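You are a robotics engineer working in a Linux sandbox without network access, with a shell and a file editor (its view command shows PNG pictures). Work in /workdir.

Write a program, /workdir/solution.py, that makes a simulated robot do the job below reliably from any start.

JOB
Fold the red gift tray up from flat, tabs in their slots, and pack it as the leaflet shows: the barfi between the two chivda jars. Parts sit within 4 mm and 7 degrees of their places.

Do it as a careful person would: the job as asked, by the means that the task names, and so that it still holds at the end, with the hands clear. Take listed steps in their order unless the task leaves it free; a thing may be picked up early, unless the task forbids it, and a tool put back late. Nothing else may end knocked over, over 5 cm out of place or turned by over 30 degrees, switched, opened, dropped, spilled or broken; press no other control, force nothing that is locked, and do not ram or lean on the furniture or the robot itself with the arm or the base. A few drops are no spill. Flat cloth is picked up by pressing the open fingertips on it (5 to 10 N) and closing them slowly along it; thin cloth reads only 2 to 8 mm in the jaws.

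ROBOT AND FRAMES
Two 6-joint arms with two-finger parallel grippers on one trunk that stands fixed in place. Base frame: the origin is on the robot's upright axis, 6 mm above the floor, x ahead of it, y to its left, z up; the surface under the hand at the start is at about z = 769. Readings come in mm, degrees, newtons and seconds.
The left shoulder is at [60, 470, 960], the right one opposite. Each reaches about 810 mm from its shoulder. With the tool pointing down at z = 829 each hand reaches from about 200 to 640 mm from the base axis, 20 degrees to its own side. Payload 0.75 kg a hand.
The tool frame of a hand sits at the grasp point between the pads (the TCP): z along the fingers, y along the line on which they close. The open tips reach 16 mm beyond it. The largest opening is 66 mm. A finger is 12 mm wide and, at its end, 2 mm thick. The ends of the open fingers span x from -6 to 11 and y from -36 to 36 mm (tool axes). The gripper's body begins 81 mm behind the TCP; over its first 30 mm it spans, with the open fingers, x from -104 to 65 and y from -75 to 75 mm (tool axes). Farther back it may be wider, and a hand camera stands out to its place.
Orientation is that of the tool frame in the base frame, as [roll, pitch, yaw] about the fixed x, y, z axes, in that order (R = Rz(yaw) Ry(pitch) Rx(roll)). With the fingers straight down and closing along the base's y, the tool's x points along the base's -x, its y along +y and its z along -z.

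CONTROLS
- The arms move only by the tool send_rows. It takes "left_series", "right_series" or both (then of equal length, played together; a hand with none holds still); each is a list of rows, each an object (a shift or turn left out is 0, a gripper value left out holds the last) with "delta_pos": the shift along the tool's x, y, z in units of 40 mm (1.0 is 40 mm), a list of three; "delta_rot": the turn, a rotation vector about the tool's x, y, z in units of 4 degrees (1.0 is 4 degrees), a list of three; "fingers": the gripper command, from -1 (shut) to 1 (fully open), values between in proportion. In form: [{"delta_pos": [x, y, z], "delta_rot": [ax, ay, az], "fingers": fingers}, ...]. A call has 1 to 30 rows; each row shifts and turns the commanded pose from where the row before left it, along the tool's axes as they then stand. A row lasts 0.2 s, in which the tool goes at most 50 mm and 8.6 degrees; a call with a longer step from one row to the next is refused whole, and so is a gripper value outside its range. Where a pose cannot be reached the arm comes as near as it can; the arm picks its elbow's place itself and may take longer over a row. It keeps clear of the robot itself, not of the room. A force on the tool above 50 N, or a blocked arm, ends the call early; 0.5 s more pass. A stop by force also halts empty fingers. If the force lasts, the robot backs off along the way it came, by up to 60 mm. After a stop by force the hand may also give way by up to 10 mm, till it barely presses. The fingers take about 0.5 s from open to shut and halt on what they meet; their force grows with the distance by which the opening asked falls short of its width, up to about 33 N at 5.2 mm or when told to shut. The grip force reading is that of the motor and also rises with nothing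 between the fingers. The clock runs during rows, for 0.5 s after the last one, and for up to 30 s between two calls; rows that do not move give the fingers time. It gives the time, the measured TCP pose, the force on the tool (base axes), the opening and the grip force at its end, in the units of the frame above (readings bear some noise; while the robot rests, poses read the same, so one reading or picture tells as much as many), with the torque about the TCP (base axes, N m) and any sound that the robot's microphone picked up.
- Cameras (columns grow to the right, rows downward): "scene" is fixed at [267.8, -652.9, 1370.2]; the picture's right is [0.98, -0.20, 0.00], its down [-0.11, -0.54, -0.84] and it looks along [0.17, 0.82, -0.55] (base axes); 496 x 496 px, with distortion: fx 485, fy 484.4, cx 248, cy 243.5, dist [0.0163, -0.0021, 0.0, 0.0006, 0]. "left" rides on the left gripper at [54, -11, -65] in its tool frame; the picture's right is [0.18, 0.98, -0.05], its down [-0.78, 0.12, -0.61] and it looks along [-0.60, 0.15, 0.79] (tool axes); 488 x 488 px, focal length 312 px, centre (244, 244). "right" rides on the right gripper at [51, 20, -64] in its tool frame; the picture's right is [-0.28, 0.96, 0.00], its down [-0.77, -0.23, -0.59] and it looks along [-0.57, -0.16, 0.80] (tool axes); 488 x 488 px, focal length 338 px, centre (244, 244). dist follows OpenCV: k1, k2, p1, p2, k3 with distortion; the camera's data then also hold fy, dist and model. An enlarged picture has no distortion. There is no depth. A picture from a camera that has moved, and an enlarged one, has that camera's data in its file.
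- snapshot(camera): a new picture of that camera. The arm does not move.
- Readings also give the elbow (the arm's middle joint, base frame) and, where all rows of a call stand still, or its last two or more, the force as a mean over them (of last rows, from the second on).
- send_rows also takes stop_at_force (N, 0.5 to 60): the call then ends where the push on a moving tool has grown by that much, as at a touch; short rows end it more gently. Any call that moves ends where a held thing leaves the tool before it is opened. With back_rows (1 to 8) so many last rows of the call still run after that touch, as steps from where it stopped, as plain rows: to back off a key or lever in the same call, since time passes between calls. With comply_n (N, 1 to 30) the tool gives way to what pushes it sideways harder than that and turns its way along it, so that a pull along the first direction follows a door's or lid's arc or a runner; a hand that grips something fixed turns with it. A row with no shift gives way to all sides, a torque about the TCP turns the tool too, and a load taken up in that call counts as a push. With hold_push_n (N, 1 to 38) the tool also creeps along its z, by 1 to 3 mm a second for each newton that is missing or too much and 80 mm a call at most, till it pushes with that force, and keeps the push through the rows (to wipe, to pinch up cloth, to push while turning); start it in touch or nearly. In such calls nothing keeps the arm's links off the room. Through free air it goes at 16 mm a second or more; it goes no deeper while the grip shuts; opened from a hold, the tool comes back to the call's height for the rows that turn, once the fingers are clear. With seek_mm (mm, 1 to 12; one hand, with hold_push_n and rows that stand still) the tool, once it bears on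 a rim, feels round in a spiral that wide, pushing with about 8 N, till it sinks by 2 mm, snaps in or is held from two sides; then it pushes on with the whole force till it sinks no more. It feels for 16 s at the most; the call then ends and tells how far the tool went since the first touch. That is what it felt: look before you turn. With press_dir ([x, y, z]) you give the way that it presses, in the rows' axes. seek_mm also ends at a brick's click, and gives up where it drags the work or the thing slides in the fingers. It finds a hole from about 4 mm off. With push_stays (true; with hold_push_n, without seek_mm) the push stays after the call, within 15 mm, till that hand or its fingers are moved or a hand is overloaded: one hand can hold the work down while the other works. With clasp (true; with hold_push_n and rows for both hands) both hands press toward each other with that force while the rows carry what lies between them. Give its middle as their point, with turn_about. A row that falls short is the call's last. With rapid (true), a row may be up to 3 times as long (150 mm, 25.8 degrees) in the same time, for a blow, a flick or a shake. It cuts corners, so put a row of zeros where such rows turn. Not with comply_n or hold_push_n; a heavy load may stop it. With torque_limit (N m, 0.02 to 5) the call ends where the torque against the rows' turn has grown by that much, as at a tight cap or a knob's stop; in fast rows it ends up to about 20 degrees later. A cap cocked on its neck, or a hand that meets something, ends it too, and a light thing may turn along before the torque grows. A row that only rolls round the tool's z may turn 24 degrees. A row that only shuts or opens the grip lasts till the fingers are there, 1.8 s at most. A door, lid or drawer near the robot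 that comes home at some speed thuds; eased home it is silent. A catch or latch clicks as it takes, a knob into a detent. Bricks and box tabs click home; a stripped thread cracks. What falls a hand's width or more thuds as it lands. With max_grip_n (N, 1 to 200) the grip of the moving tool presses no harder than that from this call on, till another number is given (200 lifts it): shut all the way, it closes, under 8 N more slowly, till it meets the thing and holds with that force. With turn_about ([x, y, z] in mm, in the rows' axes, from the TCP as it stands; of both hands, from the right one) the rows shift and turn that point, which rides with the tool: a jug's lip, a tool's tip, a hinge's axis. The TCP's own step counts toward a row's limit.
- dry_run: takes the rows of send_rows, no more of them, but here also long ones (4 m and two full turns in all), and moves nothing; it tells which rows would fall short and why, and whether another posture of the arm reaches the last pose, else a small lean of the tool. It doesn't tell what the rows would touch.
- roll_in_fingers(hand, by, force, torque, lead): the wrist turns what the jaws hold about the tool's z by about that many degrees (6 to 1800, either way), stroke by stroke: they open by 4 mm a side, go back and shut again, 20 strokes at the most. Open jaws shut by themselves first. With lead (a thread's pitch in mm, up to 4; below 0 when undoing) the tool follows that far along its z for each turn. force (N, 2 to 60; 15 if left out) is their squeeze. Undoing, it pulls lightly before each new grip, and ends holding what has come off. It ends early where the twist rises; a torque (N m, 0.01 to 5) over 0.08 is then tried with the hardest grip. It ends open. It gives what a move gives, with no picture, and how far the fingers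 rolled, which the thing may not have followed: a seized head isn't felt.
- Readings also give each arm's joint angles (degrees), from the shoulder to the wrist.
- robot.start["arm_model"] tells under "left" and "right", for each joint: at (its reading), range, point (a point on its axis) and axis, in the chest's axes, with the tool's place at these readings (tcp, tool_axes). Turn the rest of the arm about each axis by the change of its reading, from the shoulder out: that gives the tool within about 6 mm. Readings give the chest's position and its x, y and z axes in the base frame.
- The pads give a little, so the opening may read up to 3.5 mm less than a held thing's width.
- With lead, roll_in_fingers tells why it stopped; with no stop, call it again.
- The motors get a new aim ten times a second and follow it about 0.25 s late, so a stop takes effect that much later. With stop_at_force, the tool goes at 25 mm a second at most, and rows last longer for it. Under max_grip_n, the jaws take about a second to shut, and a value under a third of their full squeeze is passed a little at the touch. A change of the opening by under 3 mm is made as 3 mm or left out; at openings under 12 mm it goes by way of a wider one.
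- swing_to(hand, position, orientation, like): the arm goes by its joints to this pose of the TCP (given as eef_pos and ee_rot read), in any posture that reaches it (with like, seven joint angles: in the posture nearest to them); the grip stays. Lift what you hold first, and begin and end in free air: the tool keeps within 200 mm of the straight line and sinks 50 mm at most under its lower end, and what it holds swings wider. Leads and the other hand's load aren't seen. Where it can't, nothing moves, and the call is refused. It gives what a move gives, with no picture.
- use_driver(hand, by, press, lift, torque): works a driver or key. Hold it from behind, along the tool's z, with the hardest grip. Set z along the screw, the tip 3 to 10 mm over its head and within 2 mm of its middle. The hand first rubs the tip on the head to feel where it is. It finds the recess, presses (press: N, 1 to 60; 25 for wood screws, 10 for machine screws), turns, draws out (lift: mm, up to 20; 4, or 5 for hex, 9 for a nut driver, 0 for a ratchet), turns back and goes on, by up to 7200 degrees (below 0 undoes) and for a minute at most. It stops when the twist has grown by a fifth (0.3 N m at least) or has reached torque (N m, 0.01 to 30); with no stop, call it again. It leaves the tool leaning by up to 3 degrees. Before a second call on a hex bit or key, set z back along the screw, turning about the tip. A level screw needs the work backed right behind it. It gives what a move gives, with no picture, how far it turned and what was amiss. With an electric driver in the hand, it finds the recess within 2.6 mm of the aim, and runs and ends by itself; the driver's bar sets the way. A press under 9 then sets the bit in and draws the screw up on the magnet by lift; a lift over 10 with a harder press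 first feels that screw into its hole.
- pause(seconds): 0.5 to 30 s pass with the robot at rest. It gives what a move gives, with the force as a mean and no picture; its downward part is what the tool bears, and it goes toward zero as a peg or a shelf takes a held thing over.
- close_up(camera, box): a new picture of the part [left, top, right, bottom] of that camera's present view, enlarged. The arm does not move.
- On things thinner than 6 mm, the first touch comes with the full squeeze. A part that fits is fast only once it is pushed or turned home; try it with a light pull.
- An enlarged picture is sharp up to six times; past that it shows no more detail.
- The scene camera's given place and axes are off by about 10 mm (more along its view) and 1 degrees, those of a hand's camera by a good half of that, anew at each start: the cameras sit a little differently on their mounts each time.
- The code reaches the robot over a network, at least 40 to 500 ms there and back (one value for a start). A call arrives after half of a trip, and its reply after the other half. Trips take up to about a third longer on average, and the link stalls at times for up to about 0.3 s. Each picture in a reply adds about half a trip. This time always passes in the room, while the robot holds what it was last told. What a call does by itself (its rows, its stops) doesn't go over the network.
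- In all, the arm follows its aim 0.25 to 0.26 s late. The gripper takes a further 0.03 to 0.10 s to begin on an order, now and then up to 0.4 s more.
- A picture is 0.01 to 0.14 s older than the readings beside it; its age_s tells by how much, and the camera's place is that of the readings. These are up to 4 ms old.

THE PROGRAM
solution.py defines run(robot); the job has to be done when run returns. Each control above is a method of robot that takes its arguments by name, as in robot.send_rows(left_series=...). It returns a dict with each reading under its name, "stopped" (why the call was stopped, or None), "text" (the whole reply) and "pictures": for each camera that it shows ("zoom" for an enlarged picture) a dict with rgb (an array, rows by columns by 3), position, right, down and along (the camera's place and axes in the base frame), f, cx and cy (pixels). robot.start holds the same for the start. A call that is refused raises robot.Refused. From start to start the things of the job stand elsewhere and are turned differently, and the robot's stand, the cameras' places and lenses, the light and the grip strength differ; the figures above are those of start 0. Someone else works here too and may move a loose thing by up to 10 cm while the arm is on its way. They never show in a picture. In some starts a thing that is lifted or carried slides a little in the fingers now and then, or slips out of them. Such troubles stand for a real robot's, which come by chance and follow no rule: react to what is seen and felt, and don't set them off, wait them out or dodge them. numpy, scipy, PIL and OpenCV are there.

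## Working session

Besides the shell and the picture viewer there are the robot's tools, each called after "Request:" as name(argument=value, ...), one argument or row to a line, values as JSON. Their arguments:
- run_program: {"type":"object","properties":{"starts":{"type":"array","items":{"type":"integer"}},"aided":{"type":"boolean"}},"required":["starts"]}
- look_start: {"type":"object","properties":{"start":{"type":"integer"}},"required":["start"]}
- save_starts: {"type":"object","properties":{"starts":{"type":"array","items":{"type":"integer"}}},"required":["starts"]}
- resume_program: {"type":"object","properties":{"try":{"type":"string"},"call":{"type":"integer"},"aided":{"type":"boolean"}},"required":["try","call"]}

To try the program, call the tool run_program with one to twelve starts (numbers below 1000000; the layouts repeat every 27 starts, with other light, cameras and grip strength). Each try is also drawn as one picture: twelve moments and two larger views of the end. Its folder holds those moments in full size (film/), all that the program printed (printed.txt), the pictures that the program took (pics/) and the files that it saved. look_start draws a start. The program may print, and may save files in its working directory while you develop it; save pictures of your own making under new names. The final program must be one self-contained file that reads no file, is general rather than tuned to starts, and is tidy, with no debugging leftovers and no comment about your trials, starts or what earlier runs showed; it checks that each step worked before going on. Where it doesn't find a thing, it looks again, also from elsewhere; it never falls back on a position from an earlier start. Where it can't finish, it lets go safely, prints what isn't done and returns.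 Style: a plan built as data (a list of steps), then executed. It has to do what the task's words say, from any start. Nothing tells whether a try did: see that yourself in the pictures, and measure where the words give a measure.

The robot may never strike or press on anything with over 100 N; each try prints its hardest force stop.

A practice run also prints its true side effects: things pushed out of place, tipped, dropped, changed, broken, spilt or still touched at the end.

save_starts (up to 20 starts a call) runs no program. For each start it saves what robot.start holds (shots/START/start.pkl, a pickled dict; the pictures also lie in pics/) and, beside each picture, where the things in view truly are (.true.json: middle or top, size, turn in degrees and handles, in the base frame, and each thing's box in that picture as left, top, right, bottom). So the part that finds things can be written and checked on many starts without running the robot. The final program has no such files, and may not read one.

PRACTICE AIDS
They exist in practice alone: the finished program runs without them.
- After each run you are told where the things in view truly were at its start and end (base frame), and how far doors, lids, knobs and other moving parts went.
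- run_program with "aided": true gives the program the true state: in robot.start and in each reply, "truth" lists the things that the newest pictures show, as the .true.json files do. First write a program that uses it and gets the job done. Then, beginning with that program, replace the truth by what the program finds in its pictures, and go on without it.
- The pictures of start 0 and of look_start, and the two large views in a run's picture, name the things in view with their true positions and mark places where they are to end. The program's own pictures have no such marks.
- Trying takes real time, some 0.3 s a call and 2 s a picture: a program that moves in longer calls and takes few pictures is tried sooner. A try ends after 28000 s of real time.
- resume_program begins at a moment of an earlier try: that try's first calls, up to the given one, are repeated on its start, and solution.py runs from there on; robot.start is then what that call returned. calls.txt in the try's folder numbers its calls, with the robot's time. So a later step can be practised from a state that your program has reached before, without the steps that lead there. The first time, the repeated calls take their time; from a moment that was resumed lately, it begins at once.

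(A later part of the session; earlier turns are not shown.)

```bash
cd /workdir && wc -l src/*.py && cat src/g_end.py src/k_plan.py
```

```text
   158 src/a_geom.py
   284 src/b_arm.py
   149 src/c_see.py
   239 src/d_tray.py
    99 src/dev.py
   223 src/e_cell.py
   135 src/f_fold.py
   250 src/g_end.py
   108 src/h_move.py
   161 src/i_item.py
   252 src/j_pack.py
   132 src/k_plan.py
     1 src/model.py
  2191 total


CLOSED = {**dict.fromkeys(ENDS[1] + [EARS[1, 1], EARS[1, -1]], 90), **dict.fromkeys(WALLS.values(), 89)}
RAISED = dict(zip(ENDS[1], (44, 3, 45)))
CAUGHT = dict(zip(ENDS[1], (13, 2, 55)))
SPRUNG = dict(zip(ENDS[1] + [EARS[1, 1], EARS[1, -1]], (50, 35, 75, 82, 82)))


def flap_stands(cell):
    return cell.tray.angles[ENDS[1][0]] > 27


def holding_pose(arm, tray, stretch=0.98):
    """Where the right hand presses the far end down while the left one folds; None if it does not reach."""
    x, z, leans = (-98, HEIGHT, (50, 55, 45, 60, 40)) if tray.angles[ENDS[-1][0]] > 60 else (-122, CARD, (35, 40, 45, 50, 30))
    for lean in leans:
        T = tray.place @ at_tip(turn(Y, -lean) @ facing(-Z, Y), (x, 0, z + 5.5 * ray(lean)[1]))
        if arm.reaches(backed_off(T), raised(T, 10), T, raised(T, -24), stretch=stretch):
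            return T
    return None


def backed_off(T):
    return raised(T @ pose(None, -50 * Z), 60)


def hold_down(cell):
    arm, T = cell.right, holding_pose(cell.right, cell.tray)
    if T is None:
        raise Trouble("the tray is out of the right hand's reach")
    arm.swing(backed_off(T))
    arm.go((raised(T, 14), 50))
    glance(cell, cell.hand_view(cell.left))
    arm.trim()
    arm.go((T, 50), (T, 50, -6 * Z), step=6)
    along, touched = cell.tray.place[:3, 0], arm.tip()
    arm.go((T, 50, 3 * along - 30 * Z), wait=1)
    down = (30 + np.clip(27 - arm.reading("force")[2], 0, 8)) * Z
    # On a closed end it also pushes along the tray, until that begins to slide; else lifting the flap would tip the tray up.
    for push in range(6, 20, 4) if cell.tray.closed(-1) and not flap_stands(cell) else [3]:
        arm.go((T, 50, push * along - down), wait=1)
        if (arm.tip() - touched) @ along > 1:
            break
    cell.held_down = True


def hold_back(cell):
    """Let the hand that holds the tray down also draw it back a little."""
    arm = cell.right
    arm.go((arm.aim, 50, arm.push * Z - 4 * cell.tray.place[:3, 0]))
    if (arm.aim - arm.now())[2, 3] > 20:
        raise Trouble("the hand that holds the tray down has slid off")


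def let_up(cell):
    arm, T = cell.right, cell.right.aim
    cell.held_down = False
    arm.go(raised(T, 14), backed_off(T))
    cell.park(arm)


def ear_pose(tray, side, flip, angle, wall=90):
    """The pose in which the fingers hold an ear from above, with it and its wall folded so far."""
    along = turn(X, wall) @ turn(-Y, angle) @ X
    grasp = (EAR_CREASE, HALF_WIDTH, CARD / 2) + turn(X, wall) @ (0, 27, 0) + 50 * along
    return tray.place @ at_tip(facing(-Z, flip * turn(Z, -side * angle) @ Y), grasp * (1, side, 1))


def ear_flip(cell, tray, side, stretch=0.98):
    def poses(flip):
        held = [ear_pose(tray, side, flip, angle) for angle in (-15, 70, 147, 80)]
        return [raised(held[0], 90), *held, raised(held[-1], 70)]

    return easier_flip(cell.left, poses, stretch)


def fold_ear(cell, side):
    """Take an ear between the fingers and turn it about its crease, well past square, since it springs back."""
    arm, before, flip = cell.left, cell.tray, ear_flip(cell, cell.tray, side)
    if flip is None:
        raise Trouble("the ear is out of reach")
    rest = float(np.clip(before.angles[EARS[1, side]], -15, 90))
    first = ear_pose(before, side, flip, rest, before.angles[WALLS[side]])
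    arm.swing(raised(first, 90))
    arm.go((raised(first, 42), OPEN), grip=200)
    arm.trim()
    arm.go(first, (ear_pose(before, side, flip, rest), 0), step=10, wait=3)
    arm.go(*[ear_pose(before, side, flip, a) for a in (*span(rest, 147, 6), 147, 147, *span(147, 92, 7))], swivel=7.5)
    arm.grip(40)
    arm.go(raised(arm.aim, 70))
    cell.tray = before.bent({EARS[1, side]: 80, WALLS[side]: 81})
    survey(cell, before)


def on_flap(outer, top, inner, along):
    """A place on the inner wall, with the three creases of the end folded so far."""
    return (END_CREASES[0], CARD / 2) + WALL * ray(outer) + 7 * ray(outer + top) + along * ray(outer + top + inner)


def behind(at, tip, width, lean=-47.0, **force):
    """The waypoint with the outer finger's tip at a place."""
    return at(tip - width * ray(lean), lean, width, **force)


def end_plane(cell):
    way = roll_way(cell, cell.tray)
    if way is None:
        raise Trouble("the end flap is out of reach")
    return Plane(cell.tray, 0, 0, 0, way[0]), way


def raise_flap(cell):
    """Take the end flap by its edge, bend its inner wall well over, and stand it up against the ears. It springs back half way."""
    def held(angles, along=43, width=0):
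        lean = min(sum(angles) - 90, most)
        return at(on_flap(*angles, along) - width / 2 * ray(lean), lean, width)

    arm, before, (at, _) = cell.left, cell.tray, end_plane(cell)
    outer, top, inner = np.maximum(before.angles[ENDS[1]], 0)
    taken, rest = (outer, top, max(inner, 43 - outer - top)), (48, 3, 45)
    stages = [taken, (outer + 5, 15, 105 - outer), (45, 10, 80), (72, 5, 55), (93, 0, 33)]
    for most in (45, 38, 31, 25, 19):
        if arm.reaches(*[held(stage)[0] for stage in stages]):
            break
    lean = sum(taken) - 90
    outside, under = (np.maximum(on_flap(outer, top, inner - 24, along), 5.5) for along in (77, 50))
    arm.swing(behind(at, outside + (0, 80), 46, lean)[0])
    arm.go(behind(at, outside + (0, 11), 46, lean), step=12, grip=200)
    arm.trim()
    arm.go(behind(at, outside, 46, lean), behind(at, under, 46, lean, press=2), held(taken, width=10), held(taken), step=4, wait=3)
    arm.go(*[held(angles) for a, b in zip(stages, stages[1:]) for angles in np.linspace(a, b, 9)], wait=2)
    brief(cell, 'upright %d' % most)  # DEV
    arm.go(*[held(angles) for angles in np.linspace(stages[-1], rest, 7)], held(rest, width=36), wait=2)
    arm.go(held(rest, 100, 36))
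    cell.tray = before.bent(RAISED)
    if before.closed(-1):
        let_up(cell)
    survey(cell, before.bent(CAUGHT), before, shift=15)


def stand_flap(cell):
    """A flap can catch under the corners of the ears. Folded anew, they then come to rest higher up on it and let it pass."""
    outer, _, inner = cell.tray.angles[ENDS[1]]
    if outer > 7 or inner > 42:
        for side in WALLS:
            fold_ear(cell, side)
    raise_flap(cell)


def curl(arm, at, outer):
    """Push the outer wall upright with one fingertip, while the other bends the inner wall over the ears as far as it gives."""
    tips = [(END_CREASES[0], CARD / 2) + np.interp(a, (65, 90), (48, 38)) * ray(a) + CARD / 2 * ray(a - 90) for a in (outer, *span(outer, 88, 6))]
    arm.swing(behind(at, (235, 110), 56)[0])
    arm.go(behind(at, (230, 54), 56), step=12, grip=200)
    arm.trim()
    arm.go(*[behind(at, tip, 56) for tip in (tips[0] + (25, 0), *tips)], behind(at, tips[-1], 56, press=4, toward=225), step=7)
    for height, width, lean in ((37, 57, -33), (38, 53, -20), (37, 46, -10), (33, 38, -6)):
        arm.go(behind(at, (110, height), width, lean, press=8, toward=225), step=5, swivel=3, wait=1)
        if (arm.now() - arm.aim)[2, 3] > 3.5:
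            break


def on_wedge(at, width, squeeze=0.0):
    """The waypoint in which jaws this wide sit evenly on the wedge that the two walls of an end make."""
    lean = -math.degrees(math.asin((width - 9) / 94))
    return behind(at, (110.3, 20), width, lean, press=np.interp(width, (15, 40), (4, 12)), squeeze=squeeze)


def forked(tray, way, inner, outer, lean=16.0, push=6.0, press=0.0):
    """The waypoint with the two fingertips at these points of the tray, and the hand leaning inward."""
    flip, side = way
    inner, outer = np.multiply((inner, outer), (1, side, 1))
    across, down = unit(outer - inner), turn(Y, -lean) @ -Z
    width, R = np.linalg.norm(outer - inner), facing(down - (down @ across) * across, flip * across)
    return tray.place @ at_tip(R, inner, -flip, width), width, tray.place[:3, :3] @ (push, 0, -press)


def climb_stroke(tray, way):
    """The waypoints in which one fingertip keeps the inner wall tucked in, while the other climbs round onto the rim."""
    return [forked(tray, way, *row) for row in (((100, 0, 23), (148, 0, 23), 0), ((97, 2, 30), (141, 38, 41), 7), ((95, 4, 37), (122, 48, 70), 13),
                                                ((94, 4, 39), (114, 49, 82), 16, 9), ((94, 4, 39), (99, 48, 80), 16, 9))]


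def roll_way(cell, tray, stretch=0.98):
    """The way round in which the left hand can close the end, and the side to which it then turns; None if there is none."""
    def poses(flip):
        rolling = (225, 115, -47, 46), (225, 36, -47, 46), (210, 30, -47, 0), (160, 100, -15, 0), (95, 112, 19, 0), (200, 150, -47, 52), (62, 70, -38, 62)
        return [Plane(tray, 0, 0, 0, flip).pose(tip, lean, width) for *tip, lean, width in rolling] + [w[0] for w in climb_stroke(tray, (flip, side))[::2]]

    for side in (-1, 1):
        flip = easier_flip(cell.left, poses, stretch)
        if flip:
            return flip, side
    return None


def double_over(arm, at):
    """Squeeze the two walls of a curled end together, each time drawing the ears a little further down between them."""
    for _ in range(28):
        arm.go(on_wedge(at, min(arm.opening() + 4, OPEN - 4)), wait=2)
        arm.go(on_wedge(at, arm.opening(), OPEN), step=2, wait=8)
        if arm.opening() < 13:
            break
    if not 5 < arm.opening() < 22:
        raise Trouble("the end did not double over")


def seat(cell, way):
    """Push the inner wall in with one fingertip and press the rim with the other until the tabs click, and then once more."""
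    def tips():
        return [apply(inv(cell.tray.place), arm.tip(finger)) for finger in (-way[0], way[0])]

    def astride(push, press=0):
        return forked(cell.tray, way, (wall, 4, 37 if press else 39), (wall + ahead, 47, 67 if press else 74), push=push, press=press)

    arm, clicks, wall, ahead = cell.left, cell.link.clicks, 95.0, 3.0
    for push in (15, 19, 19, 22, 15):
        latched = cell.link.clicks > clicks
        push = 6 if latched else push
        arm.go(astride(push), swivel=2, wait=2)
        wall, ahead = tips()[0][0], ahead + 6 - (tips()[1] - tips()[0])[0]
        arm.go(astride(push), astride(push, 8), swivel=2, wait=1)
        for press in range(22, 53, 5):
            arm.go(astride(push, press), wait=1)
            if tips()[1][2] < HEIGHT - 8:
                raise Trouble("the finger has missed the rim")
            if np.linalg.norm(arm.reading("force")) > 38:
                break
        brief(cell, 'seat %d %d' % (push, press))  # DEV
        if latched:
            break
    arm.go(astride(0), forked(cell.tray, way, (wall - 12, 4, 44), (wall - 8, 47, 80), push=0))
    arm.rise(70)


def roll_end(cell):
    arm, before, (at, way) = cell.left, cell.tray, end_plane(cell)
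    with arm.sliding():
        curl(arm, at, min(before.angles[ENDS[1][0]], 55))
        brief(cell, 'curled')  # DEV
        cell.tray = before.bent(SPRUNG)
        double_over(arm, at)
        brief(cell, 'doubled')  # DEV
        cell.tray.place = before.place @ pose(None, (apply(inv(before.place), arm.tip())[0] - 104) * X)
        hold_back(cell)
        arm.go(*climb_stroke(cell.tray, way), step=6, swivel=5)
        brief(cell, 'climbed')  # DEV
        seat(cell, way)
    let_up(cell)
    survey(cell, before.bent(CLOSED), before)


# ---------------------------------------------------------------- the plan

# A step is done again and again, as often as it has tries, until its check holds. What it needs is seen to first.
Step = namedtuple("Step", "name done do tries needs", defaults=(1, ()))


def within_reach(suits, move):
    def serves(cell, tray, stretch):
        return supported(cell, apply(tray.place, 0.72 * FLOOR[0]), stretch) and suits(cell, tray, stretch)

    return Step("bring the tray within reach", lambda cell: cell.held_down or serves(cell, cell.tray, 0.975), partial(move, suits=serves))


def wall_step(name, side, angle):
    return Step(name, lambda cell: cell.tray.angles[WALLS[side]] > angle,
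                lambda cell: pinch_up(cell, WALLS[side], *wall_pinch(cell.tray, side)), 12,
                [within_reach(partial(suits_wall, side=side), drag)])


def ear_step(side):
    return Step("fold an ear in", lambda cell: cell.tray.angles[EARS[1, side]] > 65, partial(fold_ear, side=side))


def end_step(name):
    crease = Step("crease the inner wall", lambda cell: cell.tray.angles[ENDS[1][1:]].sum() > 11 or cell.held_down,
                  lambda cell: pinch_up(cell, ENDS[1][2], 61, INNER_CREASE, 40))
    hold = Step("hold the tray down", lambda cell: cell.held_down, hold_down)
    stand = Step("stand the end flap up", flap_stands, stand_flap)
    return Step(name, lambda cell: cell.tray.closed(1), roll_end, 24, [within_reach(suits_end, slide), crease, hold, ear_step(1), ear_step(-1), stand])


def face_other_end(cell):
    cell.tray = cell.tray.reversed()


def packing_steps():
    steps, kept = [], []
    for name, home in zip(("put the barfi in the middle", "put a jar on one side", "put a jar on the other side"), HOMES):
        steps.append(Step(name, partial(is_well_placed, home=home), partial(pack, home=home), 30, list(kept)))
        kept.append(steps[-1]._replace(done=partial(is_home, home=home)))
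    return steps + [Step("have all three in their places", lambda cell: all(step.done(cell) for step in kept), inspect, 10, kept)]


PLAN = [
    Step("find the flat tray and calibrate on it", lambda cell: cell.calibrated, get_ready, 4),
    wall_step("raise one long wall half way", -1, 52),
    wall_step("raise the other long wall", 1, 76),
    wall_step("raise the first long wall fully", -1, 76),
    end_step("close one end, tabs in their slots"),
    Step("turn to the other end", lambda cell: cell.tray.closed(-1), face_other_end),
    end_step("close the other end, tabs in their slots"),
    within_reach(suits_packing, slide)._replace(tries=4),
    *packing_steps(),
]


def let_go(cell, arm):
    """Open a hand, after it has set down what it carries, and draw it up clear of the work."""
    if arm.reading("finger_force") > 2 and arm.opening() > 25:
        arm.lower(raised(arm.aim, min(0, cell.table + 15 - arm.tip()[2])))
    if arm.tip()[2] < cell.table + HOVER - 15:
        arm.go((arm.now(), min(OPEN, arm.opening() + 22)), wait=3, grip=200)
        arm.rise(cell.table + HOVER - arm.tip()[2])


def withdraw(cell):
    for arm in (cell.left, cell.right):
        with contextlib.suppress(Trouble):
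            if cell.calibrated:
                let_go(cell, arm)
    cell.held_down = False
    for arm in (cell.right, cell.left, cell.right):
        with contextlib.suppress(Trouble):
            cell.park(arm)


def find_tray(cell):
    """Find the tray anew, however its flaps have sprung: where it was, or else where a wider view has it."""
    known = cell.tray
    changes = [{EARS[1, side]: 80} for side in WALLS] + [CAUGHT, RAISED, SPRUNG, CLOSED] if min(known.angles[:2]) > 60 else []

    def from_afar():
        cell.park_both()
        return cell.scene_view(known.at(0, 0) + 330 * RING)

    for wide_view in (None, partial(view_along, cell, 0, 430, 0), from_afar):
        try:
            if wide_view:
                cell.tray = relocated(wide_view(), known)
            if all(map(known.closed, ENDS)):
                return inspect(cell)
            return survey(cell, *map(cell.tray.bent, changes), shift=15, bend=20)
        except Trouble:
            cell.tray = known
    raise Trouble("the tray was not found again")


def carry_out(cell, step):
    """Work on a step, and tell whether it is done."""
    lost = False
    for _ in range(step.tries):
        try:
            if lost and cell.calibrated:
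                find_tray(cell)
            lost = False
            if step.done(cell):
                return True
            doing = next((need for need in step.needs if not need.done(cell)), step)
            print('>', doing.name)  # DEV
            doing.do(cell)
        except Trouble as trouble:
            print(f"Trouble while trying to {step.name}: {trouble}.")
            where()  # DEV
            withdraw(cell)
            lost = True
    return not lost and step.done(cell)


def execute(cell, plan):
    left = list(plan)
    try:
        while left and carry_out(cell, left[0]):
            left.pop(0)
    finally:
        withdraw(cell)
        print("Not done: " + "; ".join(step.name for step in left) + "." if left else "The tray is folded and packed.")


def run(robot):
    execute(Cell(robot), PLAN)
```

```bash
cd /workdir && cat src/d_tray.py src/e_cell.py
```

```text
# ---------------------------------------------------------------- the tray

# In the tray's own axes x runs along it, toward the end that is being folded, and z is 0 on the table.
CARD = 3.0
HALF_WIDTH, WALL, HEIGHT = 69.0, 63.0, 66.0
EAR_CREASE = 104.9
END_CREASES = (108.3, 171.3, 178.2)
FLAP_END = 239.1
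USUAL_TABLE = 770.0  # only the height at which the search for the true one begins


def plate(half):
    """The corners of both faces of a piece of card."""
    return np.array([[(x, y, z) for x, y in half] for z in (0, CARD)], float)


def mirrored(half):
    return plate(half + [(x, -y) for x, y in half])


FLOOR = mirrored([(-108.3, 69), (108.3, 69)])
LONG_WALL = plate([(-104.9, 69), (104.9, 69), (104.9, 131.9), (-104.9, 131.9)])
EAR = plate([(104.9, 129.9), (144.9, 127.2), (169.7, 113.9), (169.7, 76.2), (165.7, 72.2), (104.9, 72.2)])
END = [mirrored([(108.3, 68.7), (113, 70.4), (171.8, 70.4)]), mirrored([(171.3, 66.5), (178.2, 66.3)]),
       mirrored([(178.2, 66.3), (FLAP_END, 63.4)])]
# Places in Tray.angles, by side (the sign of y) and end (the sign of x).
WALLS = {1: 0, -1: 1}
EARS = {(1, 1): 2, (1, -1): 3, (-1, 1): 4, (-1, -1): 5}
ENDS = {1: [6, 7, 8], -1: [9, 10, 11]}


class Tray:
    """Where the tray lies, and how far each of its creases is folded."""

    def __init__(self, place, angles=None):
        self.place, self.angles = place, np.zeros(12) if angles is None else np.array(angles, float)

    def at(self, x, y, z=0.0):
        return apply(self.place, (x, y, z))

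    def bent(self, changes):
        return Tray(self.place, [changes.get(i, angle) for i, angle in enumerate(self.angles)])

    def closed(self, end):
        return bool(np.all(self.angles[ENDS[end]] == 90))

    def play(self):
        """How freely each crease may have moved: a closed end holds its ears, and nearly holds the long walls."""
        play = np.array([1] * 6 + [0.6, 0.15, 0.6] * 2)
        for end in filter(self.closed, ENDS):
            play[ENDS[end] + [EARS[end, 1], EARS[end, -1]]] = 0
            play[list(WALLS.values())] *= 0.17
        return play

    def reversed(self):
        """The same tray, with its axes turned toward the other end."""
        return Tray(self.place @ level(0, 0, 0, 180), self.angles[[1, 0, 5, 4, 3, 2, 9, 10, 11, 6, 7, 8]])

    def parts(self):
        """Each piece of card, with the pose that takes it from the flat blank to where it is."""
        yield self.place, FLOOR
        for side, i in WALLS.items():
            wall = about((0, HALF_WIDTH, CARD / 2), X, self.angles[i])
            yield self.place @ np.diag([1, side, 1, 1]) @ wall, LONG_WALL
            for end in ENDS:
                yield self.place @ np.diag([end, side, 1, 1]) @ wall @ about((EAR_CREASE, 0, CARD / 2), -Y, self.angles[EARS[end, side]]), EAR
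        for end, creases in ENDS.items():
            T = self.place @ np.diag([end, 1, 1, 1])
            for x, i, faces in zip(END_CREASES, creases, END):
                T = T @ about((x, 0, CARD / 2), -Y, self.angles[i])
                yield T, faces

    def solids(self, eye):
        """What looks red from the eye: the near face of each piece, and of the outer end walls their edges too."""
        return [apply(T, np.vstack(faces) if faces is END[0] else faces[int((eye - T[:3, 3]) @ T[:3, 2] > 0)]) for T, faces in self.parts()]

    def holds(self, points):
        return np.all(np.abs(apply(inv(self.place), points)[..., :2]) < (100, HALF_WIDTH), axis=-1)

    def distance(self, points):
        """How far points are from the walls of the finished tray."""
        p = apply(inv(self.place), points)
        return np.max([(np.abs(p[..., :2]) - (110, 72)).max(-1), ((99.8, 67.5) - np.abs(p[..., :2])).min(-1), p[..., 2] - HEIGHT], axis=0)

    def corners(self):
        return np.vstack([apply(T, np.vstack(faces)) for T, faces in self.parts()])


def take_red(view, tray):
    """Take the red patches of a view that can belong to the tray, and not the leaflet's drawings."""
    patches = view.patches("red")
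    if not patches:
        raise Trouble("the tray is not in view")
    expected = np.zeros_like(patches[0])
    for outline in view.outlines(tray.solids(view.camera[:3, 3])):
        cv2.fillConvexPoly(expected, np.int32(outline), 1)
    view.take(sum(p for p in patches if p.sum() > 0.4 * patches[0].sum() or (p & expected).sum() > 0.8 * p.sum()))


def sight_blank(view, place, shift, tilt):
    """The flat blank's pose as this view has it, in all six numbers, and the weights of their errors."""
    take_red(view, Tray(place))
    middle = view.on_plane(2 * np.argwhere(view.coarse).mean(0)[None, ::-1], place[2, 3])[0]
    pivot = inv(place) @ pose(place[:3, :3], middle)

    def moved(x):
        return place @ pivot @ small(x) @ inv(pivot)

    x, explained, jacobian = fit([view], lambda x: Tray(moved(x)).solids(view.camera[:3, 3]), [shift] * 3 + [tilt] * 3)
    spread = 4 * np.linalg.inv(jacobian.T @ jacobian) + np.diag([0.3, 0.3, 0.4, 0.08, 0.08, 0.08]) ** 2
    return moved(x), pivot, np.linalg.cholesky(np.linalg.inv(spread)).T, explained


def sight_tray(view, guess, shift=8.0, bend=12.0):
    """The tray as this view has it, found from a guess; the share of its border that is explained; and of its area that is not."""
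    take_red(view, guess)

    def moved(x):
        return Tray(guess.place @ small(x), guess.angles + x[6:])

    def shape(x):
        return moved(x).solids(view.camera[:3, 3])

    x, explained, _ = fit([view], shape, np.r_[shift, shift, 1, 0.3, 0.3, shift / 2, bend * guess.play()])
    seen = moved(x)
    return Tray(level(*seen.place[:2, 3], guess.place[2, 3], heading(seen.place[:3, 0])), seen.angles), explained, view.mismatch(shape(x))


def relocated(view, known):
    """The tray as this view has it, though it may have been pushed far and turned."""
    take_red(view, known)
    masks = [mask & view.counts for mask in (view.coarse, view.drawn(known.solids(view.camera[:3, 3])))]
    if not all(map(np.any, masks)):
        raise Trouble("the tray is not in view")
    seen, expected = (view.on_plane(2 * np.argwhere(mask).mean(0)[None, ::-1], known.place[2, 3] + 20)[0] for mask in masks)
    guesses = [Tray(pose(None, seen - expected) @ known.place @ level(0, 0, 0, yaw), known.angles) for yaw in (0, -30, 30, -60, 60)]
    return min((sight_tray(view, guess, shift=20, bend=0) for guess in guesses), key=lambda found: found[2])[0]


def centred(view, tray):
    """The finished tray, set exactly by where the red ends on its four rims in a view from above."""
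    redness, steps, shift = np.float32(view.rgb) @ (1, -1, 0), np.arange(-5, 5.1, 0.25), np.zeros(3)
    for outward, at, half in ((X, 109.8, 55), (-X, 109.8, 55), (Y, 67.8, 90), (-Y, 67.8, 90)):
        rim = np.linspace(-half, half, 80)[:, None, None] * np.cross(Z, outward) + (at + steps[:, None]) * outward + (HEIGHT - 1) * Z
        fall = np.maximum(-np.diff(sample(redness, view.project(apply(tray.place, rim))).mean(0)), 1e-3) ** 4
        shift += outward * (fall @ (steps[1:] + steps[:-1])) / fall.sum() / 4
    return Tray(tray.place @ pose(None, shift), tray.angles)


def guess_blank(view):
    """A first pose of the blank: of many round the largest red patch, the one that fits best where the robot is not in the way."""
    patches = view.patches("red")
    if not patches:
        raise Trouble("no red tray is in view")
    view.take(sum(patches))
    middle = np.argwhere(patches[0]).mean(0)[None, ::-1]

    def place(x):
        return level(*view.on_plane(middle, x[2])[0], x[3]) @ level(x[0], x[1], 0, 0)

    def cost(x):
        return view.mismatch(Tray(place(x)).solids(view.camera[:3, 3])) + ((x[2] - USUAL_TABLE) / 200) ** 4

    starts = sorted(((x, y, USUAL_TABLE, yaw) for x in range(-140, 141, 70) for y in (-50, 0, 50) for yaw in range(0, 180, 15)), key=cost)
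    best = place(min((descend(cost, x, (24, 24, 24, 8)) for x in starts[:6]), key=lambda found: found[1])[0])
    return best if best[1, 0] > 0 else best @ level(0, 0, 0, 180)


class TableMap:
    """The bare table round the blank, as far out from it as the views agree on no edge; and where other things stand."""

    CELL = 2.0
    HALF = np.array([820.0, 480.0])
    TALL = 250.0  # the height that other things are taken to have

    def __init__(self):
        x, y = np.meshgrid(*(np.arange(-h, h, self.CELL) for h in self.HALF))
        self.grid = np.dstack([x, y, 0 * x])
        self.edges, self.looks, self.top = np.zeros((3, *x.shape), np.uint8)

    def add(self, view, blank, wide=True):
        """Count the edges in a view in which the flat blank has this pose. In a wide view the table's top is what is greenest."""
        points = apply(blank, self.grid)
        pixels = np.float32(view.project(points))
        flat = np.log(cv2.remap(cv2.GaussianBlur(np.float32(view.rgb), (0, 0), 0.7), pixels, None, cv2.INTER_LINEAR) + 20)
        step = np.hypot(*np.gradient(cv2.GaussianBlur(flat, (0, 0), 0.8), axis=(0, 1))).max(2)
        steep = np.linalg.norm(points - view.camera[:3, 3], axis=2) < 2.4 * (view.camera[2, 3] - blank[2, 3])
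        known = cv2.erode(cv2.remap(view.free, pixels, None, cv2.INTER_NEAREST), np.ones((11, 11))) & steep
        edges = cv2.dilate(np.uint8(step > 0.03), np.ones((3, 3))) & known
        self.edges += edges
        self.looks += known
        smooth = cv2.morphologyEx(known - edges, cv2.MORPH_OPEN, np.ones((13, 13))) > 0
        if wide and smooth.any():
            greenness = cv2.blur(flat[..., 1] - flat[..., 0], (3, 3))
            _, labels, stats, _ = cv2.connectedComponentsWithStats(np.uint8(smooth & (greenness > np.percentile(greenness[smooth], 90) - 0.065)))
            self.top |= (labels > 0) & (stats[labels, cv2.CC_STAT_AREA] > 1500)

    def finish(self, blank):
        self.blank = blank
        covered = np.zeros(self.looks.shape, np.uint8)
        for solid in Tray(np.eye(4)).solids(Z):
            cv2.fillConvexPoly(covered, cv2.convexHull(np.int32((solid[:, :2] + self.HALF) / self.CELL)), 1)
        covered = cv2.dilate(covered, np.ones((15, 15)))
        table = cv2.erode(cv2.fillConvexPoly(0 * covered, cv2.convexHull(cv2.findNonZero(self.top if self.top.any() else covered)), 1), np.ones((15, 15)))
        taken = table & (self.looks > 0) & ~cv2.dilate(self.top | covered, np.ones((7, 7)))
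        self.others = apply(blank, self.grid[::4, ::4][taken[::4, ::4] > 0])[:, :2]
        bare = np.uint8(self.edges < 0.45 * self.looks) | covered
        middle, flags = tuple(self.HALF / self.CELL), cv2.INTER_NEAREST | cv2.WARP_FILL_OUTLIERS
        rays = np.minimum.accumulate(cv2.warpPolar(bare, (700, 1440), middle, 350, flags), axis=1)
        rays = cv2.morphologyEx(rays, cv2.MORPH_OPEN, np.ones((25, 1)))
        bare = cv2.warpPolar(rays, bare.shape[::-1], middle, 350, flags | cv2.WARP_INVERSE_MAP)
        bare = cv2.morphologyEx(bare, cv2.MORPH_CLOSE, np.ones((9, 9)))
        self.bare = self._distances(bare)
        # Card may also pass over the table's front edge, as far as the robot's own plate.
        toward_robot = -blank[0, :2] * 90 / self.CELL
        beyond = cv2.warpAffine(bare, np.column_stack([np.eye(2), toward_robot]), bare.shape[::-1], flags=cv2.INTER_NEAREST)
        ahead = np.all(apply(blank, self.grid)[..., :2] > (PLATE_EDGE, Tray(blank).corners()[:, 1].min()), axis=2)
        self.airy = self._distances(bare | beyond & ahead)
        self.grid = None

    def _distances(self, mask):
        return np.float16(self.CELL * (cv2.distanceTransform(mask, cv2.DIST_L2, 5) - cv2.distanceTransform(1 - mask, cv2.DIST_L2, 5)))

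    def room(self, points, overhang=False):
        """How far each of these points is from the end of the bare table."""
        p = (apply(inv(self.blank), points)[..., :2] + self.HALF) / self.CELL
        p = np.int32(np.clip(p, 0, np.array(self.bare.shape[::-1]) - 1))
        return np.float32((self.airy if overhang else self.bare)[p[..., 1], p[..., 0]])

    def intrusion(self, centres, radii):
        """How deep these balls go into the space that is kept free round other things."""
        low = centres[:, 2] - radii < self.blank[2, 3] + self.TALL
        return np.max(radii[low, None] + 20 - cdist(centres[low, :2], self.others), initial=0)

    def take_as_low(self, point):
        """What is close round one of the sweets is only the board that they wait on."""
        self.others = self.others[np.linalg.norm(self.others - point[:2], axis=1) > 120]


# ---------------------------------------------------------------- the workplace

# How far off Arm.errors may be, and then the blank's place and turn. All places are reckoned from the left arm's foot.
DOUBT = {"left": np.array([0.01, 0.2, 0.2, 3, 3, 3, 6, 6, 6, 0.5, 0.5, 0.5, 0.01, 0.01, 0.01, 30, 30, 30, 2]),
         "right": np.array([1.5, 0.2, 0.2, 3, 3, 3, 6, 6, 6, 0.5, 0.5, 0.5, 15, 15, 1.5, 0.01, 0.01, 0.01, 0.01])}
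# Views of the blank for calibration: where along it, and the tool's lean, roll and lean aside.
CALIBRATION = {
    "left": [(60, 0, 0, 0), (60, 15, 80, 0), (90, 25, 160, 0), (-110, 45, 160, 10), (-20, 15, -160, -20), (20, 20, -80, 20),
             (130, -25, -60, -15), (-90, 0, 0, 0)],
    "right": [(-130, 10, 0, 0), (-150, 35, 60, -20), (-150, 60, 150, 0), (-150, 35, -60, 20), (-170, 0, 10, 0)]}
# Places of the table that are looked at: round the blank in its own axes, and farther off in those of the base.
TABLE_VIEWS = {"left": [(0, 130), (280, 70), (450, -30)], "right": [(-230, 80)]}
LOOKOUTS = {"left": [], "right": [(470, -130), (600, -300), (470, -470)]}


class Cell:
    """What is known of the workplace: the arms, the tray, and how the cameras truly sit."""

    def __init__(self, robot):
        self.link = Link(robot)
        self.left, self.right = (Arm(self.link, hand) for hand in SIDE)
        self.scene_picture = robot.start["pictures"]["scene"]
        self.scene_fix = np.eye(4)
        self.tray = self.map = self.blank_in_scene = None
        self.calibrated = self.held_down = False
        self.items, self.failed_grasps, self.placings = [], [], []

    @property
    def table(self):
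        return self.tray.place[2, 3]

    def balls(self):
        return [np.concatenate(part) for part in zip(*(arm.balls(arm.now(), arm.opening()) for arm in (self.left, self.right)))]

    def scene_view(self, around=None):
        """A new picture of the scene camera, enlarged around these points if any are given."""
        if around is None:
            picture = self.link.call("snapshot", camera="scene")["pictures"]["scene"]
        else:
            pixels = self.old_scene_view().project(around)
            size = self.scene_picture["rgb"].shape[0] - 1
            half = min(size / 2, max(40, np.ptp(pixels, axis=0).max() / 2 + 15))
            middle = np.clip((pixels.min(0) + pixels.max(0)) / 2, half, size - half)
            picture = self.link.call("close_up", camera="scene", box=np.r_[middle - half, middle + half].round().tolist())["pictures"]["zoom"]
        return View(picture, self.scene_fix @ camera_pose(picture), self.balls())

    def old_scene_view(self):
        return View(self.scene_picture, self.scene_fix @ camera_pose(self.scene_picture), self.balls())

    def hand_view(self, arm):
        picture = self.link.call("snapshot", camera=arm.hand)["pictures"][arm.hand]
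        read = camera_pose(picture) @ inv(arm.given_mount)
        view = View(picture, arm.true(read, arm.joints(), arm.errors) @ arm.mount(), self.balls())
        view.read, view.joints = read, arm.joints()
        return view

    def park(self, arm):
        """Put an arm where it hides least of the table from the scene camera."""
        if arm.parked is arm.aim:
            return
        eye, side = np.array(self.scene_picture["position"]), SIDE[arm.hand]
        sights = np.array([unit((x, y, USUAL_TABLE) - eye) for x in range(220, 740, 40) for y in range(-380, 620, 40)])

        def hidden(T):
            centres, radii = arm.balls(T, OPEN)
            off = np.linalg.norm(np.cross(sights[:, None], centres - eye), axis=2) - radii
            return np.count_nonzero(off.min(1) < 20) + np.linalg.norm(T[:3, 3] - (250, 350 * side, 1020)) / 50

        spots = [np.array([x, y * side, 1020.0]) for x in (120, 200, 280) for y in (170, 280, 400, 520, 620)]
        poses = [pose(arm.leaning(p, 0), p) for p in spots]
        arm.park(min((T for T in poses if arm.reaches(T)), key=hidden))

    def park_both(self):
        for arm in (self.right, self.left):
            self.park(arm)

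    def make_way(self, arm):
        """Park the other arm."""
        self.park(self.right if arm is self.left else self.left)


def viewpoint(arm, R, target, distance):
    """The tool pose with axes R from which the hand camera has the target between the fingertips."""
    return pose(R, target - R @ (arm.mount()[:3, 3] + distance * arm.sight()))


def overlook(arm, target, distance, axes=(), above=0.0):
    """Bring a hand's camera over a point, with one of these tool axes or else as steeply as it can; tell if it got there."""
    if arm.opening() < OPEN - 8:
        arm.grip(OPEN)
    axes = [*axes, *(arm.leaning(target, lean) for lean in (*range(-20, 70, 5), -35, -50))]
    return arm.swing_to_first(T for R in axes for T in [viewpoint(arm, R, target, distance)] if arm.lowest(T) > above)


def take_blank(cell, view, guess):
    """Take the blank to lie where a view has it, if that shows enough of it; gives its pose there."""
    seen, _, _, explained = sight_blank(view, guess, 20, 3)
    if explained < 0.75 or view.shows(Tray(seen).corners()) < 0.35:
        raise Trouble("the flat tray was not made out")
    cell.tray = Tray(level(*seen[:3, 3], heading(seen[:3, 0])))
    return seen


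def find_blank(cell):
    """Find the flat blank with the scene camera or, failing that, with the left hand's."""
    cell.park_both()
    cell.scene_fix, cell.map, cell.blank_in_scene = np.eye(4), TableMap(), None
    with contextlib.suppress(Trouble):
        whole = cell.scene_view()
        guess = guess_blank(whole)
        cell.blank_in_scene = take_blank(cell, cell.scene_view(Tray(guess).corners()), guess)
        cell.map.add(whole, cell.blank_in_scene)
        return
    for y in (200, 0, 400):
        with contextlib.suppress(Trouble):
            overlook(cell.left, np.array([450, y, USUAL_TABLE]), 420, above=USUAL_TABLE + TableMap.TALL)
            view = cell.hand_view(cell.left)
            take_blank(cell, view, guess_blank(view))
            return
    raise Trouble("the flat tray was not found")


def calibrate(cell, arm):
    """Find the offsets of an arm's joints and camera from views of the blank. The left arm also fixes where that lies."""
    sightings, first, x = [], cell.tray.place, np.zeros(19)
    doubt = DOUBT[arm.hand]

    def misfit(x, view, seen, pivot, weights):
        camera = arm.true(view.read, view.joints, x) @ arm.given_mount @ small(x[6:12])
        D = inv(seen @ pivot) @ view.camera @ inv(camera) @ first @ level(*x[15:]) @ pivot
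        return weights @ np.r_[D[:3, 3], np.degrees(log_rot(D[:3, :3]))]

    def fitted(sightings):
        return least_squares(lambda x: np.concatenate([x / doubt] + [misfit(x, *s) for s in sightings]), x, x_scale=doubt)

    for along, lean, roll, aside in CALIBRATION[arm.hand]:
        target = cell.tray.at(along, 0)
        poses = (viewpoint(arm, arm.leaning(target, lean + more, roll, aside), target, 290) for more in (*range(0, 45, 5), -15, -30))
        if not arm.swing_to_first(T for T in poses if arm.lowest(T) > cell.table + 85):
            continue
        view = cell.hand_view(arm)
        seen, pivot, weights, explained = sight_blank(view, cell.tray.place, 20, 4)
        if explained > 0.7:
            sightings.append((view, seen, pivot, weights))
            if fitted(sightings).cost > 15 + 3 * len(sightings):
                sightings = min((sightings[:i] + sightings[i + 1:] for i in range(len(sightings))), key=lambda rest: fitted(rest).cost)
            x = fitted(sightings).x
            arm.errors, cell.tray = x[:15], Tray(first @ level(*x[15:]))
    print(arm.hand, F1(arm.errors), '%.1f' % fitted(sightings).cost, len(sightings))  # DEV
    if len(sightings) < len(CALIBRATION[arm.hand]) - 3:
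        raise Trouble("the views of the flat tray do not agree")
    if cell.blank_in_scene is not None:
        cell.scene_fix = cell.tray.place @ inv(cell.blank_in_scene)
    for view, seen, *_ in sightings:
        cell.map.add(view, seen, wide=False)


def map_table(cell, arm):
    for spot in TABLE_VIEWS[arm.hand]:
        if overlook(arm, cell.tray.at(*spot), 400):
            cell.map.add(cell.hand_view(arm), cell.tray.place)
    for spot in LOOKOUTS[arm.hand]:
        if overlook(arm, np.array([*spot, cell.table]), 420, above=cell.table + TableMap.TALL):
            cell.map.add(cell.hand_view(arm), cell.tray.place)
    cell.park(arm)


def get_ready(cell):
    find_blank(cell)
    for arm in (cell.left, cell.right):
        calibrate(cell, arm)
        map_table(cell, arm)
    cell.map.finish(cell.tray.place)
    cell.calibrated = True
    tell(cell, 'cal')  # DEV


def look(cell, view, *others, **doubts):
    """Bring the tray up to date from a view. It is expected as it is known, or else as one of the others.

    It takes a close match for an end to count as newly closed."""
    matches = []
    for guess in (cell.tray, *others):
        tray, explained, missed = sight_tray(view, guess, **doubts)
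        least, most = (0.85, 0.06) if guess.closed(1) > cell.tray.closed(1) else (0.6, 0.15)
        cell.explained.append((explained, missed))  # DEV
        if explained > least and missed < most:
            matches.append((explained - 2 * missed - np.abs(tray.angles - guess.angles).sum() / 1000, tray))
    if not matches:
        raise Trouble("the tray is not as expected")
    cell.tray = max(matches, key=lambda match: match[0])[1]


def view_along(cell, along, distance, slant):
    """A view of the left hand from over the tray's long axis, which shows no wall edge on; slant tips it toward the far end."""
    arm = cell.left
    sight = facing(arm.sight(), arm.mount()[:3, 1])
    axes = [cell.tray.place[:3, :3] @ turn(Y, slant + more) @ facing(-Z, turn(Z, yaw) @ X) @ sight.T
            for more in (0, 8, -8, 16, -16) for yaw in (180, 0, 165, 195, 15, -15)]
    if not overlook(arm, cell.tray.at(along, 0, 20), distance, axes):
        raise Trouble("the tray is out of the left hand's sight")
    return cell.hand_view(arm)


def survey(cell, *others, **doubts):
    look(cell, view_along(cell, 30, 340, 8), *others, **doubts)


def glance(cell, view):
    """See that the tray has stayed. Gives it as this view has it, if that is clear."""
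    tray, explained, missed = sight_tray(view, cell.tray, shift=3, bend=0)
    print('   glance %.2f %.2f' % (explained, missed), F1(gap(cell.tray.place, tray.place)))  # DEV
    if max(gap(cell.tray.place, tray.place)) > 12 or missed > 0.15:
        raise Trouble("the tray has been moved")
    return tray if explained > 0.7 else cell.tray


def approach(cell, hover):
    """Bring the left hand over the tray, and see from there where that is."""
    cell.left.swing(hover)
    cell.tray = glance(cell, cell.hand_view(cell.left))
```

```bash
cd /workdir && cat src/c_see.py lib.py v3.py; ls runs 2>/dev/null | tail -3; cat p.sh
```

```text
# ---------------------------------------------------------------- pictures

def camera_pose(picture):
    axes = np.column_stack([picture["right"], picture["down"], picture["along"]])
    return pose(Rotation.from_matrix(axes).as_matrix(), picture["position"])


def sample(picture, pixels):
    return map_coordinates(picture, [pixels[..., 1], pixels[..., 0]], order=1)


def tint(rgb, colour):
    """How strongly each pixel has this colour, and which pixels have it."""
    r, g, b = cv2.split(cv2.GaussianBlur(rgb.astype(np.float32), (0, 0), 0.8))
    if colour == "red":
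        strength = (r - g) / (r + g + 20)
        return strength, (strength > 0.2) & (b < 0.8 * r) & (g - b < 0.6 * (r - g))
    if colour == "purple":
        strength = (b - g) / (b + g + 20)
        return strength, (b > r) & ((strength > 0.16) & (r > 0.9 * g) | (b > g + 17) & (r > g + 12))
    strength = (np.minimum(r, g) - b) / (g + b + 20)
    return strength, (strength > 0.2) & (r > 0.95 * g) & (g > 0.62 * r)


class View:
    """A picture without distortion, its camera's true pose, and the pixels that the robot may hide."""

    def __init__(self, picture, camera, balls):
        self.rgb, self.camera = picture["rgb"], camera
        self.f, self.centre = picture["f"], np.array([picture["cx"], picture["cy"]], float)
        self.free = np.ones(self.rgb.shape[:2], np.uint8)
        if picture.get("dist") is not None:
            K = np.array([[self.f, 0, self.centre[0]], [0, picture["fy"], self.centre[1]], [0, 0, 1]])
            square = np.array([K[0], [0, self.f, self.centre[1]], K[2]])
            self.rgb, self.free = (cv2.undistort(a, K, np.array(picture["dist"], float), None, square) for a in (self.rgb, self.free))
        self.free &= (self.on_plane(np.indices(self.free.shape).reshape(2, -1).T[:, ::-1], PLATE_TOP)[:, 0] > PLATE_EDGE).reshape(self.free.shape)
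        rim = np.array([ray(a) for a in range(0, 360, 30)])
        for c, r in zip(apply(inv(camera), balls[0]), balls[1] + 5):
            if c[2] > r:
                disc = c + r * rim @ facing(c, Y)[:, :2].T
                cv2.fillConvexPoly(self.free, np.int32(np.clip(disc[:, :2] / disc[:, 2:] * self.f + self.centre, -5000, 5000)), 0)

    def project(self, points):
        c = apply(inv(self.camera), points)
        return c[..., :2] / np.maximum(c[..., 2:], 20) * self.f + self.centre

    def shows(self, points):
        """The share of these points that is in the picture and not hidden by the robot."""
        return sample(np.float32(self.free), self.project(points)).mean()

    def scale(self, point):
        """Pixels to a millimetre at a point."""
        return self.f / np.linalg.norm(point - self.camera[:3, 3])

    def on_plane(self, pixels, z):
        d = np.column_stack([(pixels - self.centre) / self.f, np.ones(len(pixels))]) @ self.camera[:3, :3].T
        return self.camera[:3, 3] + d * ((z - self.camera[2, 3]) / np.minimum(d[:, 2:], -0.05))

    def patches(self, colour):
        """The patches of one colour, holes filled, the largest first."""
        self.strength, mask = tint(self.rgb, colour)
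        mask = cv2.morphologyEx(np.uint8(mask), cv2.MORPH_OPEN, np.ones((2, 2)))
        mask = cv2.morphologyEx(mask, cv2.MORPH_CLOSE, np.ones((7, 7)))
        outlines = sorted(cv2.findContours(mask, cv2.RETR_EXTERNAL, cv2.CHAIN_APPROX_NONE)[0], key=cv2.contourArea, reverse=True)
        return [cv2.drawContours(np.zeros_like(mask), [c], 0, 1, -1) for c in outlines[:12] if cv2.contourArea(c) > 40]

    def take(self, mask):
        """Take this mask as the thing to be fitted, and find its border to a part of a pixel."""
        self.coarse = cv2.resize(mask * 255, None, fx=0.5, fy=0.5, interpolation=cv2.INTER_AREA) > 127
        self.counts = self.free[::2, ::2][:self.coarse.shape[0], :self.coarse.shape[1]] > 0
        usable = cv2.erode(self.free, np.ones((9, 9)), borderValue=0)
        p = np.vstack([np.zeros((0, 2), int)] + [c[::3, 0] for c in cv2.findContours(mask, cv2.RETR_EXTERNAL, cv2.CHAIN_APPROX_NONE)[0]])
        p = p[usable[p[:, 1], p[:, 0]] > 0]
        inward = np.dstack(np.gradient(cv2.GaussianBlur(np.float32(mask), (0, 0), 2))[::-1])[p[:, 1], p[:, 0]]
        inward /= np.linalg.norm(inward, axis=1, keepdims=True) + 1e-9
        s = np.arange(-3.5, 3.1, 0.5)
        line = p[:, None] + s[:, None] * inward[:, None]
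        rise = np.maximum(np.diff(sample(self.strength, line), axis=1), 0) ** 2 + 1e-12
        self.border = p + inward * (rise @ (s[1:] - 0.25) / rise.sum(1))[:, None]

    def outlines(self, solids):
        corners = np.split(self.project(np.vstack(solids)), np.cumsum([len(s) for s in solids])[:-1])
        return [c[cv2.convexHull(np.float32(c), returnPoints=False)[:, 0]] for c in corners]

    def drawn(self, solids):
        mask = np.zeros(self.coarse.shape, np.uint8)
        for outline in self.outlines(solids):
            cv2.fillConvexPoly(mask, np.int32(outline * 8 - 4), 1, shift=4)
        return mask > 0

    def mismatch(self, solids):
        """The area in which these convex solids and the mask differ, as a share of the mask."""
        return np.count_nonzero((self.drawn(solids) != self.coarse) & self.counts) / (np.count_nonzero(self.coarse & self.counts) + 10)

    def misses(self, solids):
        """By how many pixels each point of the border lies outside these convex solids."""
        result = np.full(len(self.border), 1e3)
        for corners in self.outlines(solids):
            normals = (np.roll(corners, -1, 0) - corners)[:, ::-1] * (1, -1)
            normals /= np.linalg.norm(normals, axis=1, keepdims=True) + 1e-12
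            result = np.minimum(result, (normals @ self.border.T - (corners * normals).sum(1)[:, None]).max(0))
        return result


def descend(cost, x, steps, rounds=4):
    """Lower a cost one number at a time, in ever smaller steps."""
    x, best = np.array(x, float), cost(x)
    for scale in 0.5 ** np.arange(rounds):
        for _ in range(12):
            before = best
            for i in np.nonzero(steps)[0]:
                for sign in (1, -1):
                    trial = x.copy()
                    trial[i] += sign * scale * steps[i]
                    value = cost(trial)
                    if value < best:
                        x, best = trial, value
                        break
            if best == before:
                break
    return x, best


def fit(views, shape, doubt, starts=None):
    """The numbers x for which the solids shape(x) match the views, each expected within its doubt of 0.

    Also gives the share of the border that is explained, and the fit's Jacobian."""
    doubt = np.asarray(doubt, float)
    loose = doubt > 0

    def rough(x):
        solids = shape(x)
        return np.mean([v.mismatch(solids) for v in views]) + 0.001 * np.sum(np.log1p((x[loose] / doubt[loose]) ** 2))

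    def misses(y):
        x[loose] = y
        solids = shape(x)
        return np.concatenate([v.misses(solids) for v in views])

    def residuals(y, scale):
        e = misses(y) / scale
        return np.r_[e / np.sqrt(1 + e * e / 4), 3 * y / doubt[loose]]

    x = min((descend(rough, s, doubt) for s in starts or [np.zeros(len(doubt))]), key=lambda found: found[1])[0]
    for scale in (2.5, 0.7):
        result = least_squares(residuals, x[loose], args=(scale,), x_scale=doubt[loose], max_nfev=25, ftol=1e-4)
    return x, np.mean(np.r_[np.abs(misses(result.x)) < 2, np.zeros(3)]), result.jac
import glob,pickle,time,os,sys
for f in sorted(glob.glob('/workdir/src/[a-z]_*.py')): exec(compile(open(f).read(),f,'exec'))
np.set_printoptions(suppress=True,linewidth=200,precision=2)
from summ import things
class Fake:
    def __init__(s,n): s.start=pickle.load(open(f'/workdir/shots/{n}/start.pkl','rb'))
def overlay(v,solids=(),k=1):
    im=cv2.resize(v.rgb[...,::-1].copy(),None,fx=k,fy=k,interpolation=cv2.INTER_CUBIC); fr=cv2.resize(v.free,None,fx=k,fy=k)
    im[fr==0]=im[fr==0]*0.7+(70,0,0)
    if len(solids):
        for o in v.outlines(solids): cv2.polylines(im,[np.int32(((o+.5)*k-.5)*16)],True,(0,255,255),1,cv2.LINE_AA,4)
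        for p,e in zip(v.border,v.misses(solids)): cv2.circle(im,tuple(np.int32((p+.5)*k)),1,(0,255,0) if abs(e)<2 else (255,0,255),-1)
    return im
def sheet(ims,cols,size=400,name='/workdir/pics/m1.png'):
    ims=[cv2.resize(i,(size,size*i.shape[0]//i.shape[1]),interpolation=cv2.INTER_AREA) for i in ims]; ims+=[ims[0]*0]*(-len(ims)%cols)
    cv2.imwrite(name,np.vstack([np.hstack(ims[i:i+cols]) for i in range(0,len(ims),cols)]))
class Obj: pass
def load(run,start=None):
    d=glob.glob(f'/workdir/runs/{run:03d}_start{"*" if start is None else start}')[0]
    log=pickle.load(open(d+'/log.pkl','rb')); fs=sorted((f for f in glob.glob(d+'/pics/*.png') if '/000_' not in f),key=lambda f:int(f.split('/')[-1].split('_')[0]))
    for l,f in zip(log,fs[-len(log):]): l['file']=f
    return log
def cell_of(l,st=None):
    d=pickle.loads((st or l)['state']); c=Cell.__new__(Cell); c.link=Obj(); c.link.last=l['last']
    for h in SIDE:
        a=Arm.__new__(Arm); a.__dict__.update(d.pop(h)); ch=Chain.__new__(Chain); ch.__dict__.update(a.chain); a.chain=ch; a.link=c.link; setattr(c,h,a)
    c.__dict__.update(d); c.tray=c.tray and Tray(*c.tray); c.items=[(Jar if k=='jar' else Barfi)(p) for k,p in d.get('items',[])]
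    f=os.path.dirname(l['file'])+'/../map.pkl'
    if os.path.exists(f): c.map=TableMap.__new__(TableMap); c.map.__dict__.update(pickle.load(open(f,'rb'))); c.map.HALF=np.array(c.map.looks.shape[::-1],float)
    return c
def view_of(l,c=None):
    c=c or cell_of(l); c.link.last=l['last']; p=dict(l['pic'],rgb=cv2.imread(l['file'])[...,::-1].copy())
    if l['cam']=='scene': return View(p,c.scene_fix@camera_pose(p),c.balls())
    c.link.call=lambda *a,**k:{'pictures':{l['cam']:p}}
    return c.hand_view(getattr(c,l['cam']))
NAMES=['front wall','back wall','left front ear','left back ear','right front ear','right back ear']+[a+b for a in('left ','right ') for b in('outer wall','wall top','inner wall')]
def true_tray(truth,like):
    t=truth['gift tray']; T=Tray(level(*t['centre'][:2],t['centre'][2]-1.5,t['yaw']+180),[truth.get(n,{}).get('now',0) for n in NAMES])
    return T if T.place[:3,0]@like.place[:3,0]>0 else T.reversed()
def I(a): return ' '.join('%d'%round(x) for x in a)
def F1(a): return ' '.join('%.1f'%x for x in a)
def entry(run,start,n): return next(l for l in load(run,start) if l['n']==n)
"""v3.py run start n n ... : raw pictures (fK = film frame K)"""
from lib import *
r,s=map(int,sys.argv[1:3]); L={l['n']:l for l in load(r,s)}; F=sorted(glob.glob(f'runs/{r:03d}_start{s}/film/*'))
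os.system("rm -f pics/m1.png"); ns=[n if n[0]=="f" else str(min(L,key=lambda k:abs(k-int(n)))) for n in sys.argv[3:]]
ims=[cv2.resize(cv2.imread(F[int(n[1:])] if n[0]=='f' else L[int(n)]['file']),(488,488)) for n in ns]
sheet(ims,min(len(ims),3 if len(ims)<7 else 4 if len(ims)<13 else 5),400 if len(ims)<7 else 320 if len(ims)<13 else 270); print(ns)
for n in ns:
    if n[0]!='f' and 'gift tray' in L[int(n)]['truth']: l=L[int(n)]; t=true_tray(l['truth'],cell_of(l).tray); print(n,I(t.angles),t.place[:3,3])
101_start61
101_start63
101_start66
# p.sh RUN START [grep-v pattern]
sed 's/  */ /g' /workdir/runs/$(printf %03d $1)_start$2/printed.txt | grep -v "${3:-zzzz}" | grep -v '^ *$' | cut -c1-175
```

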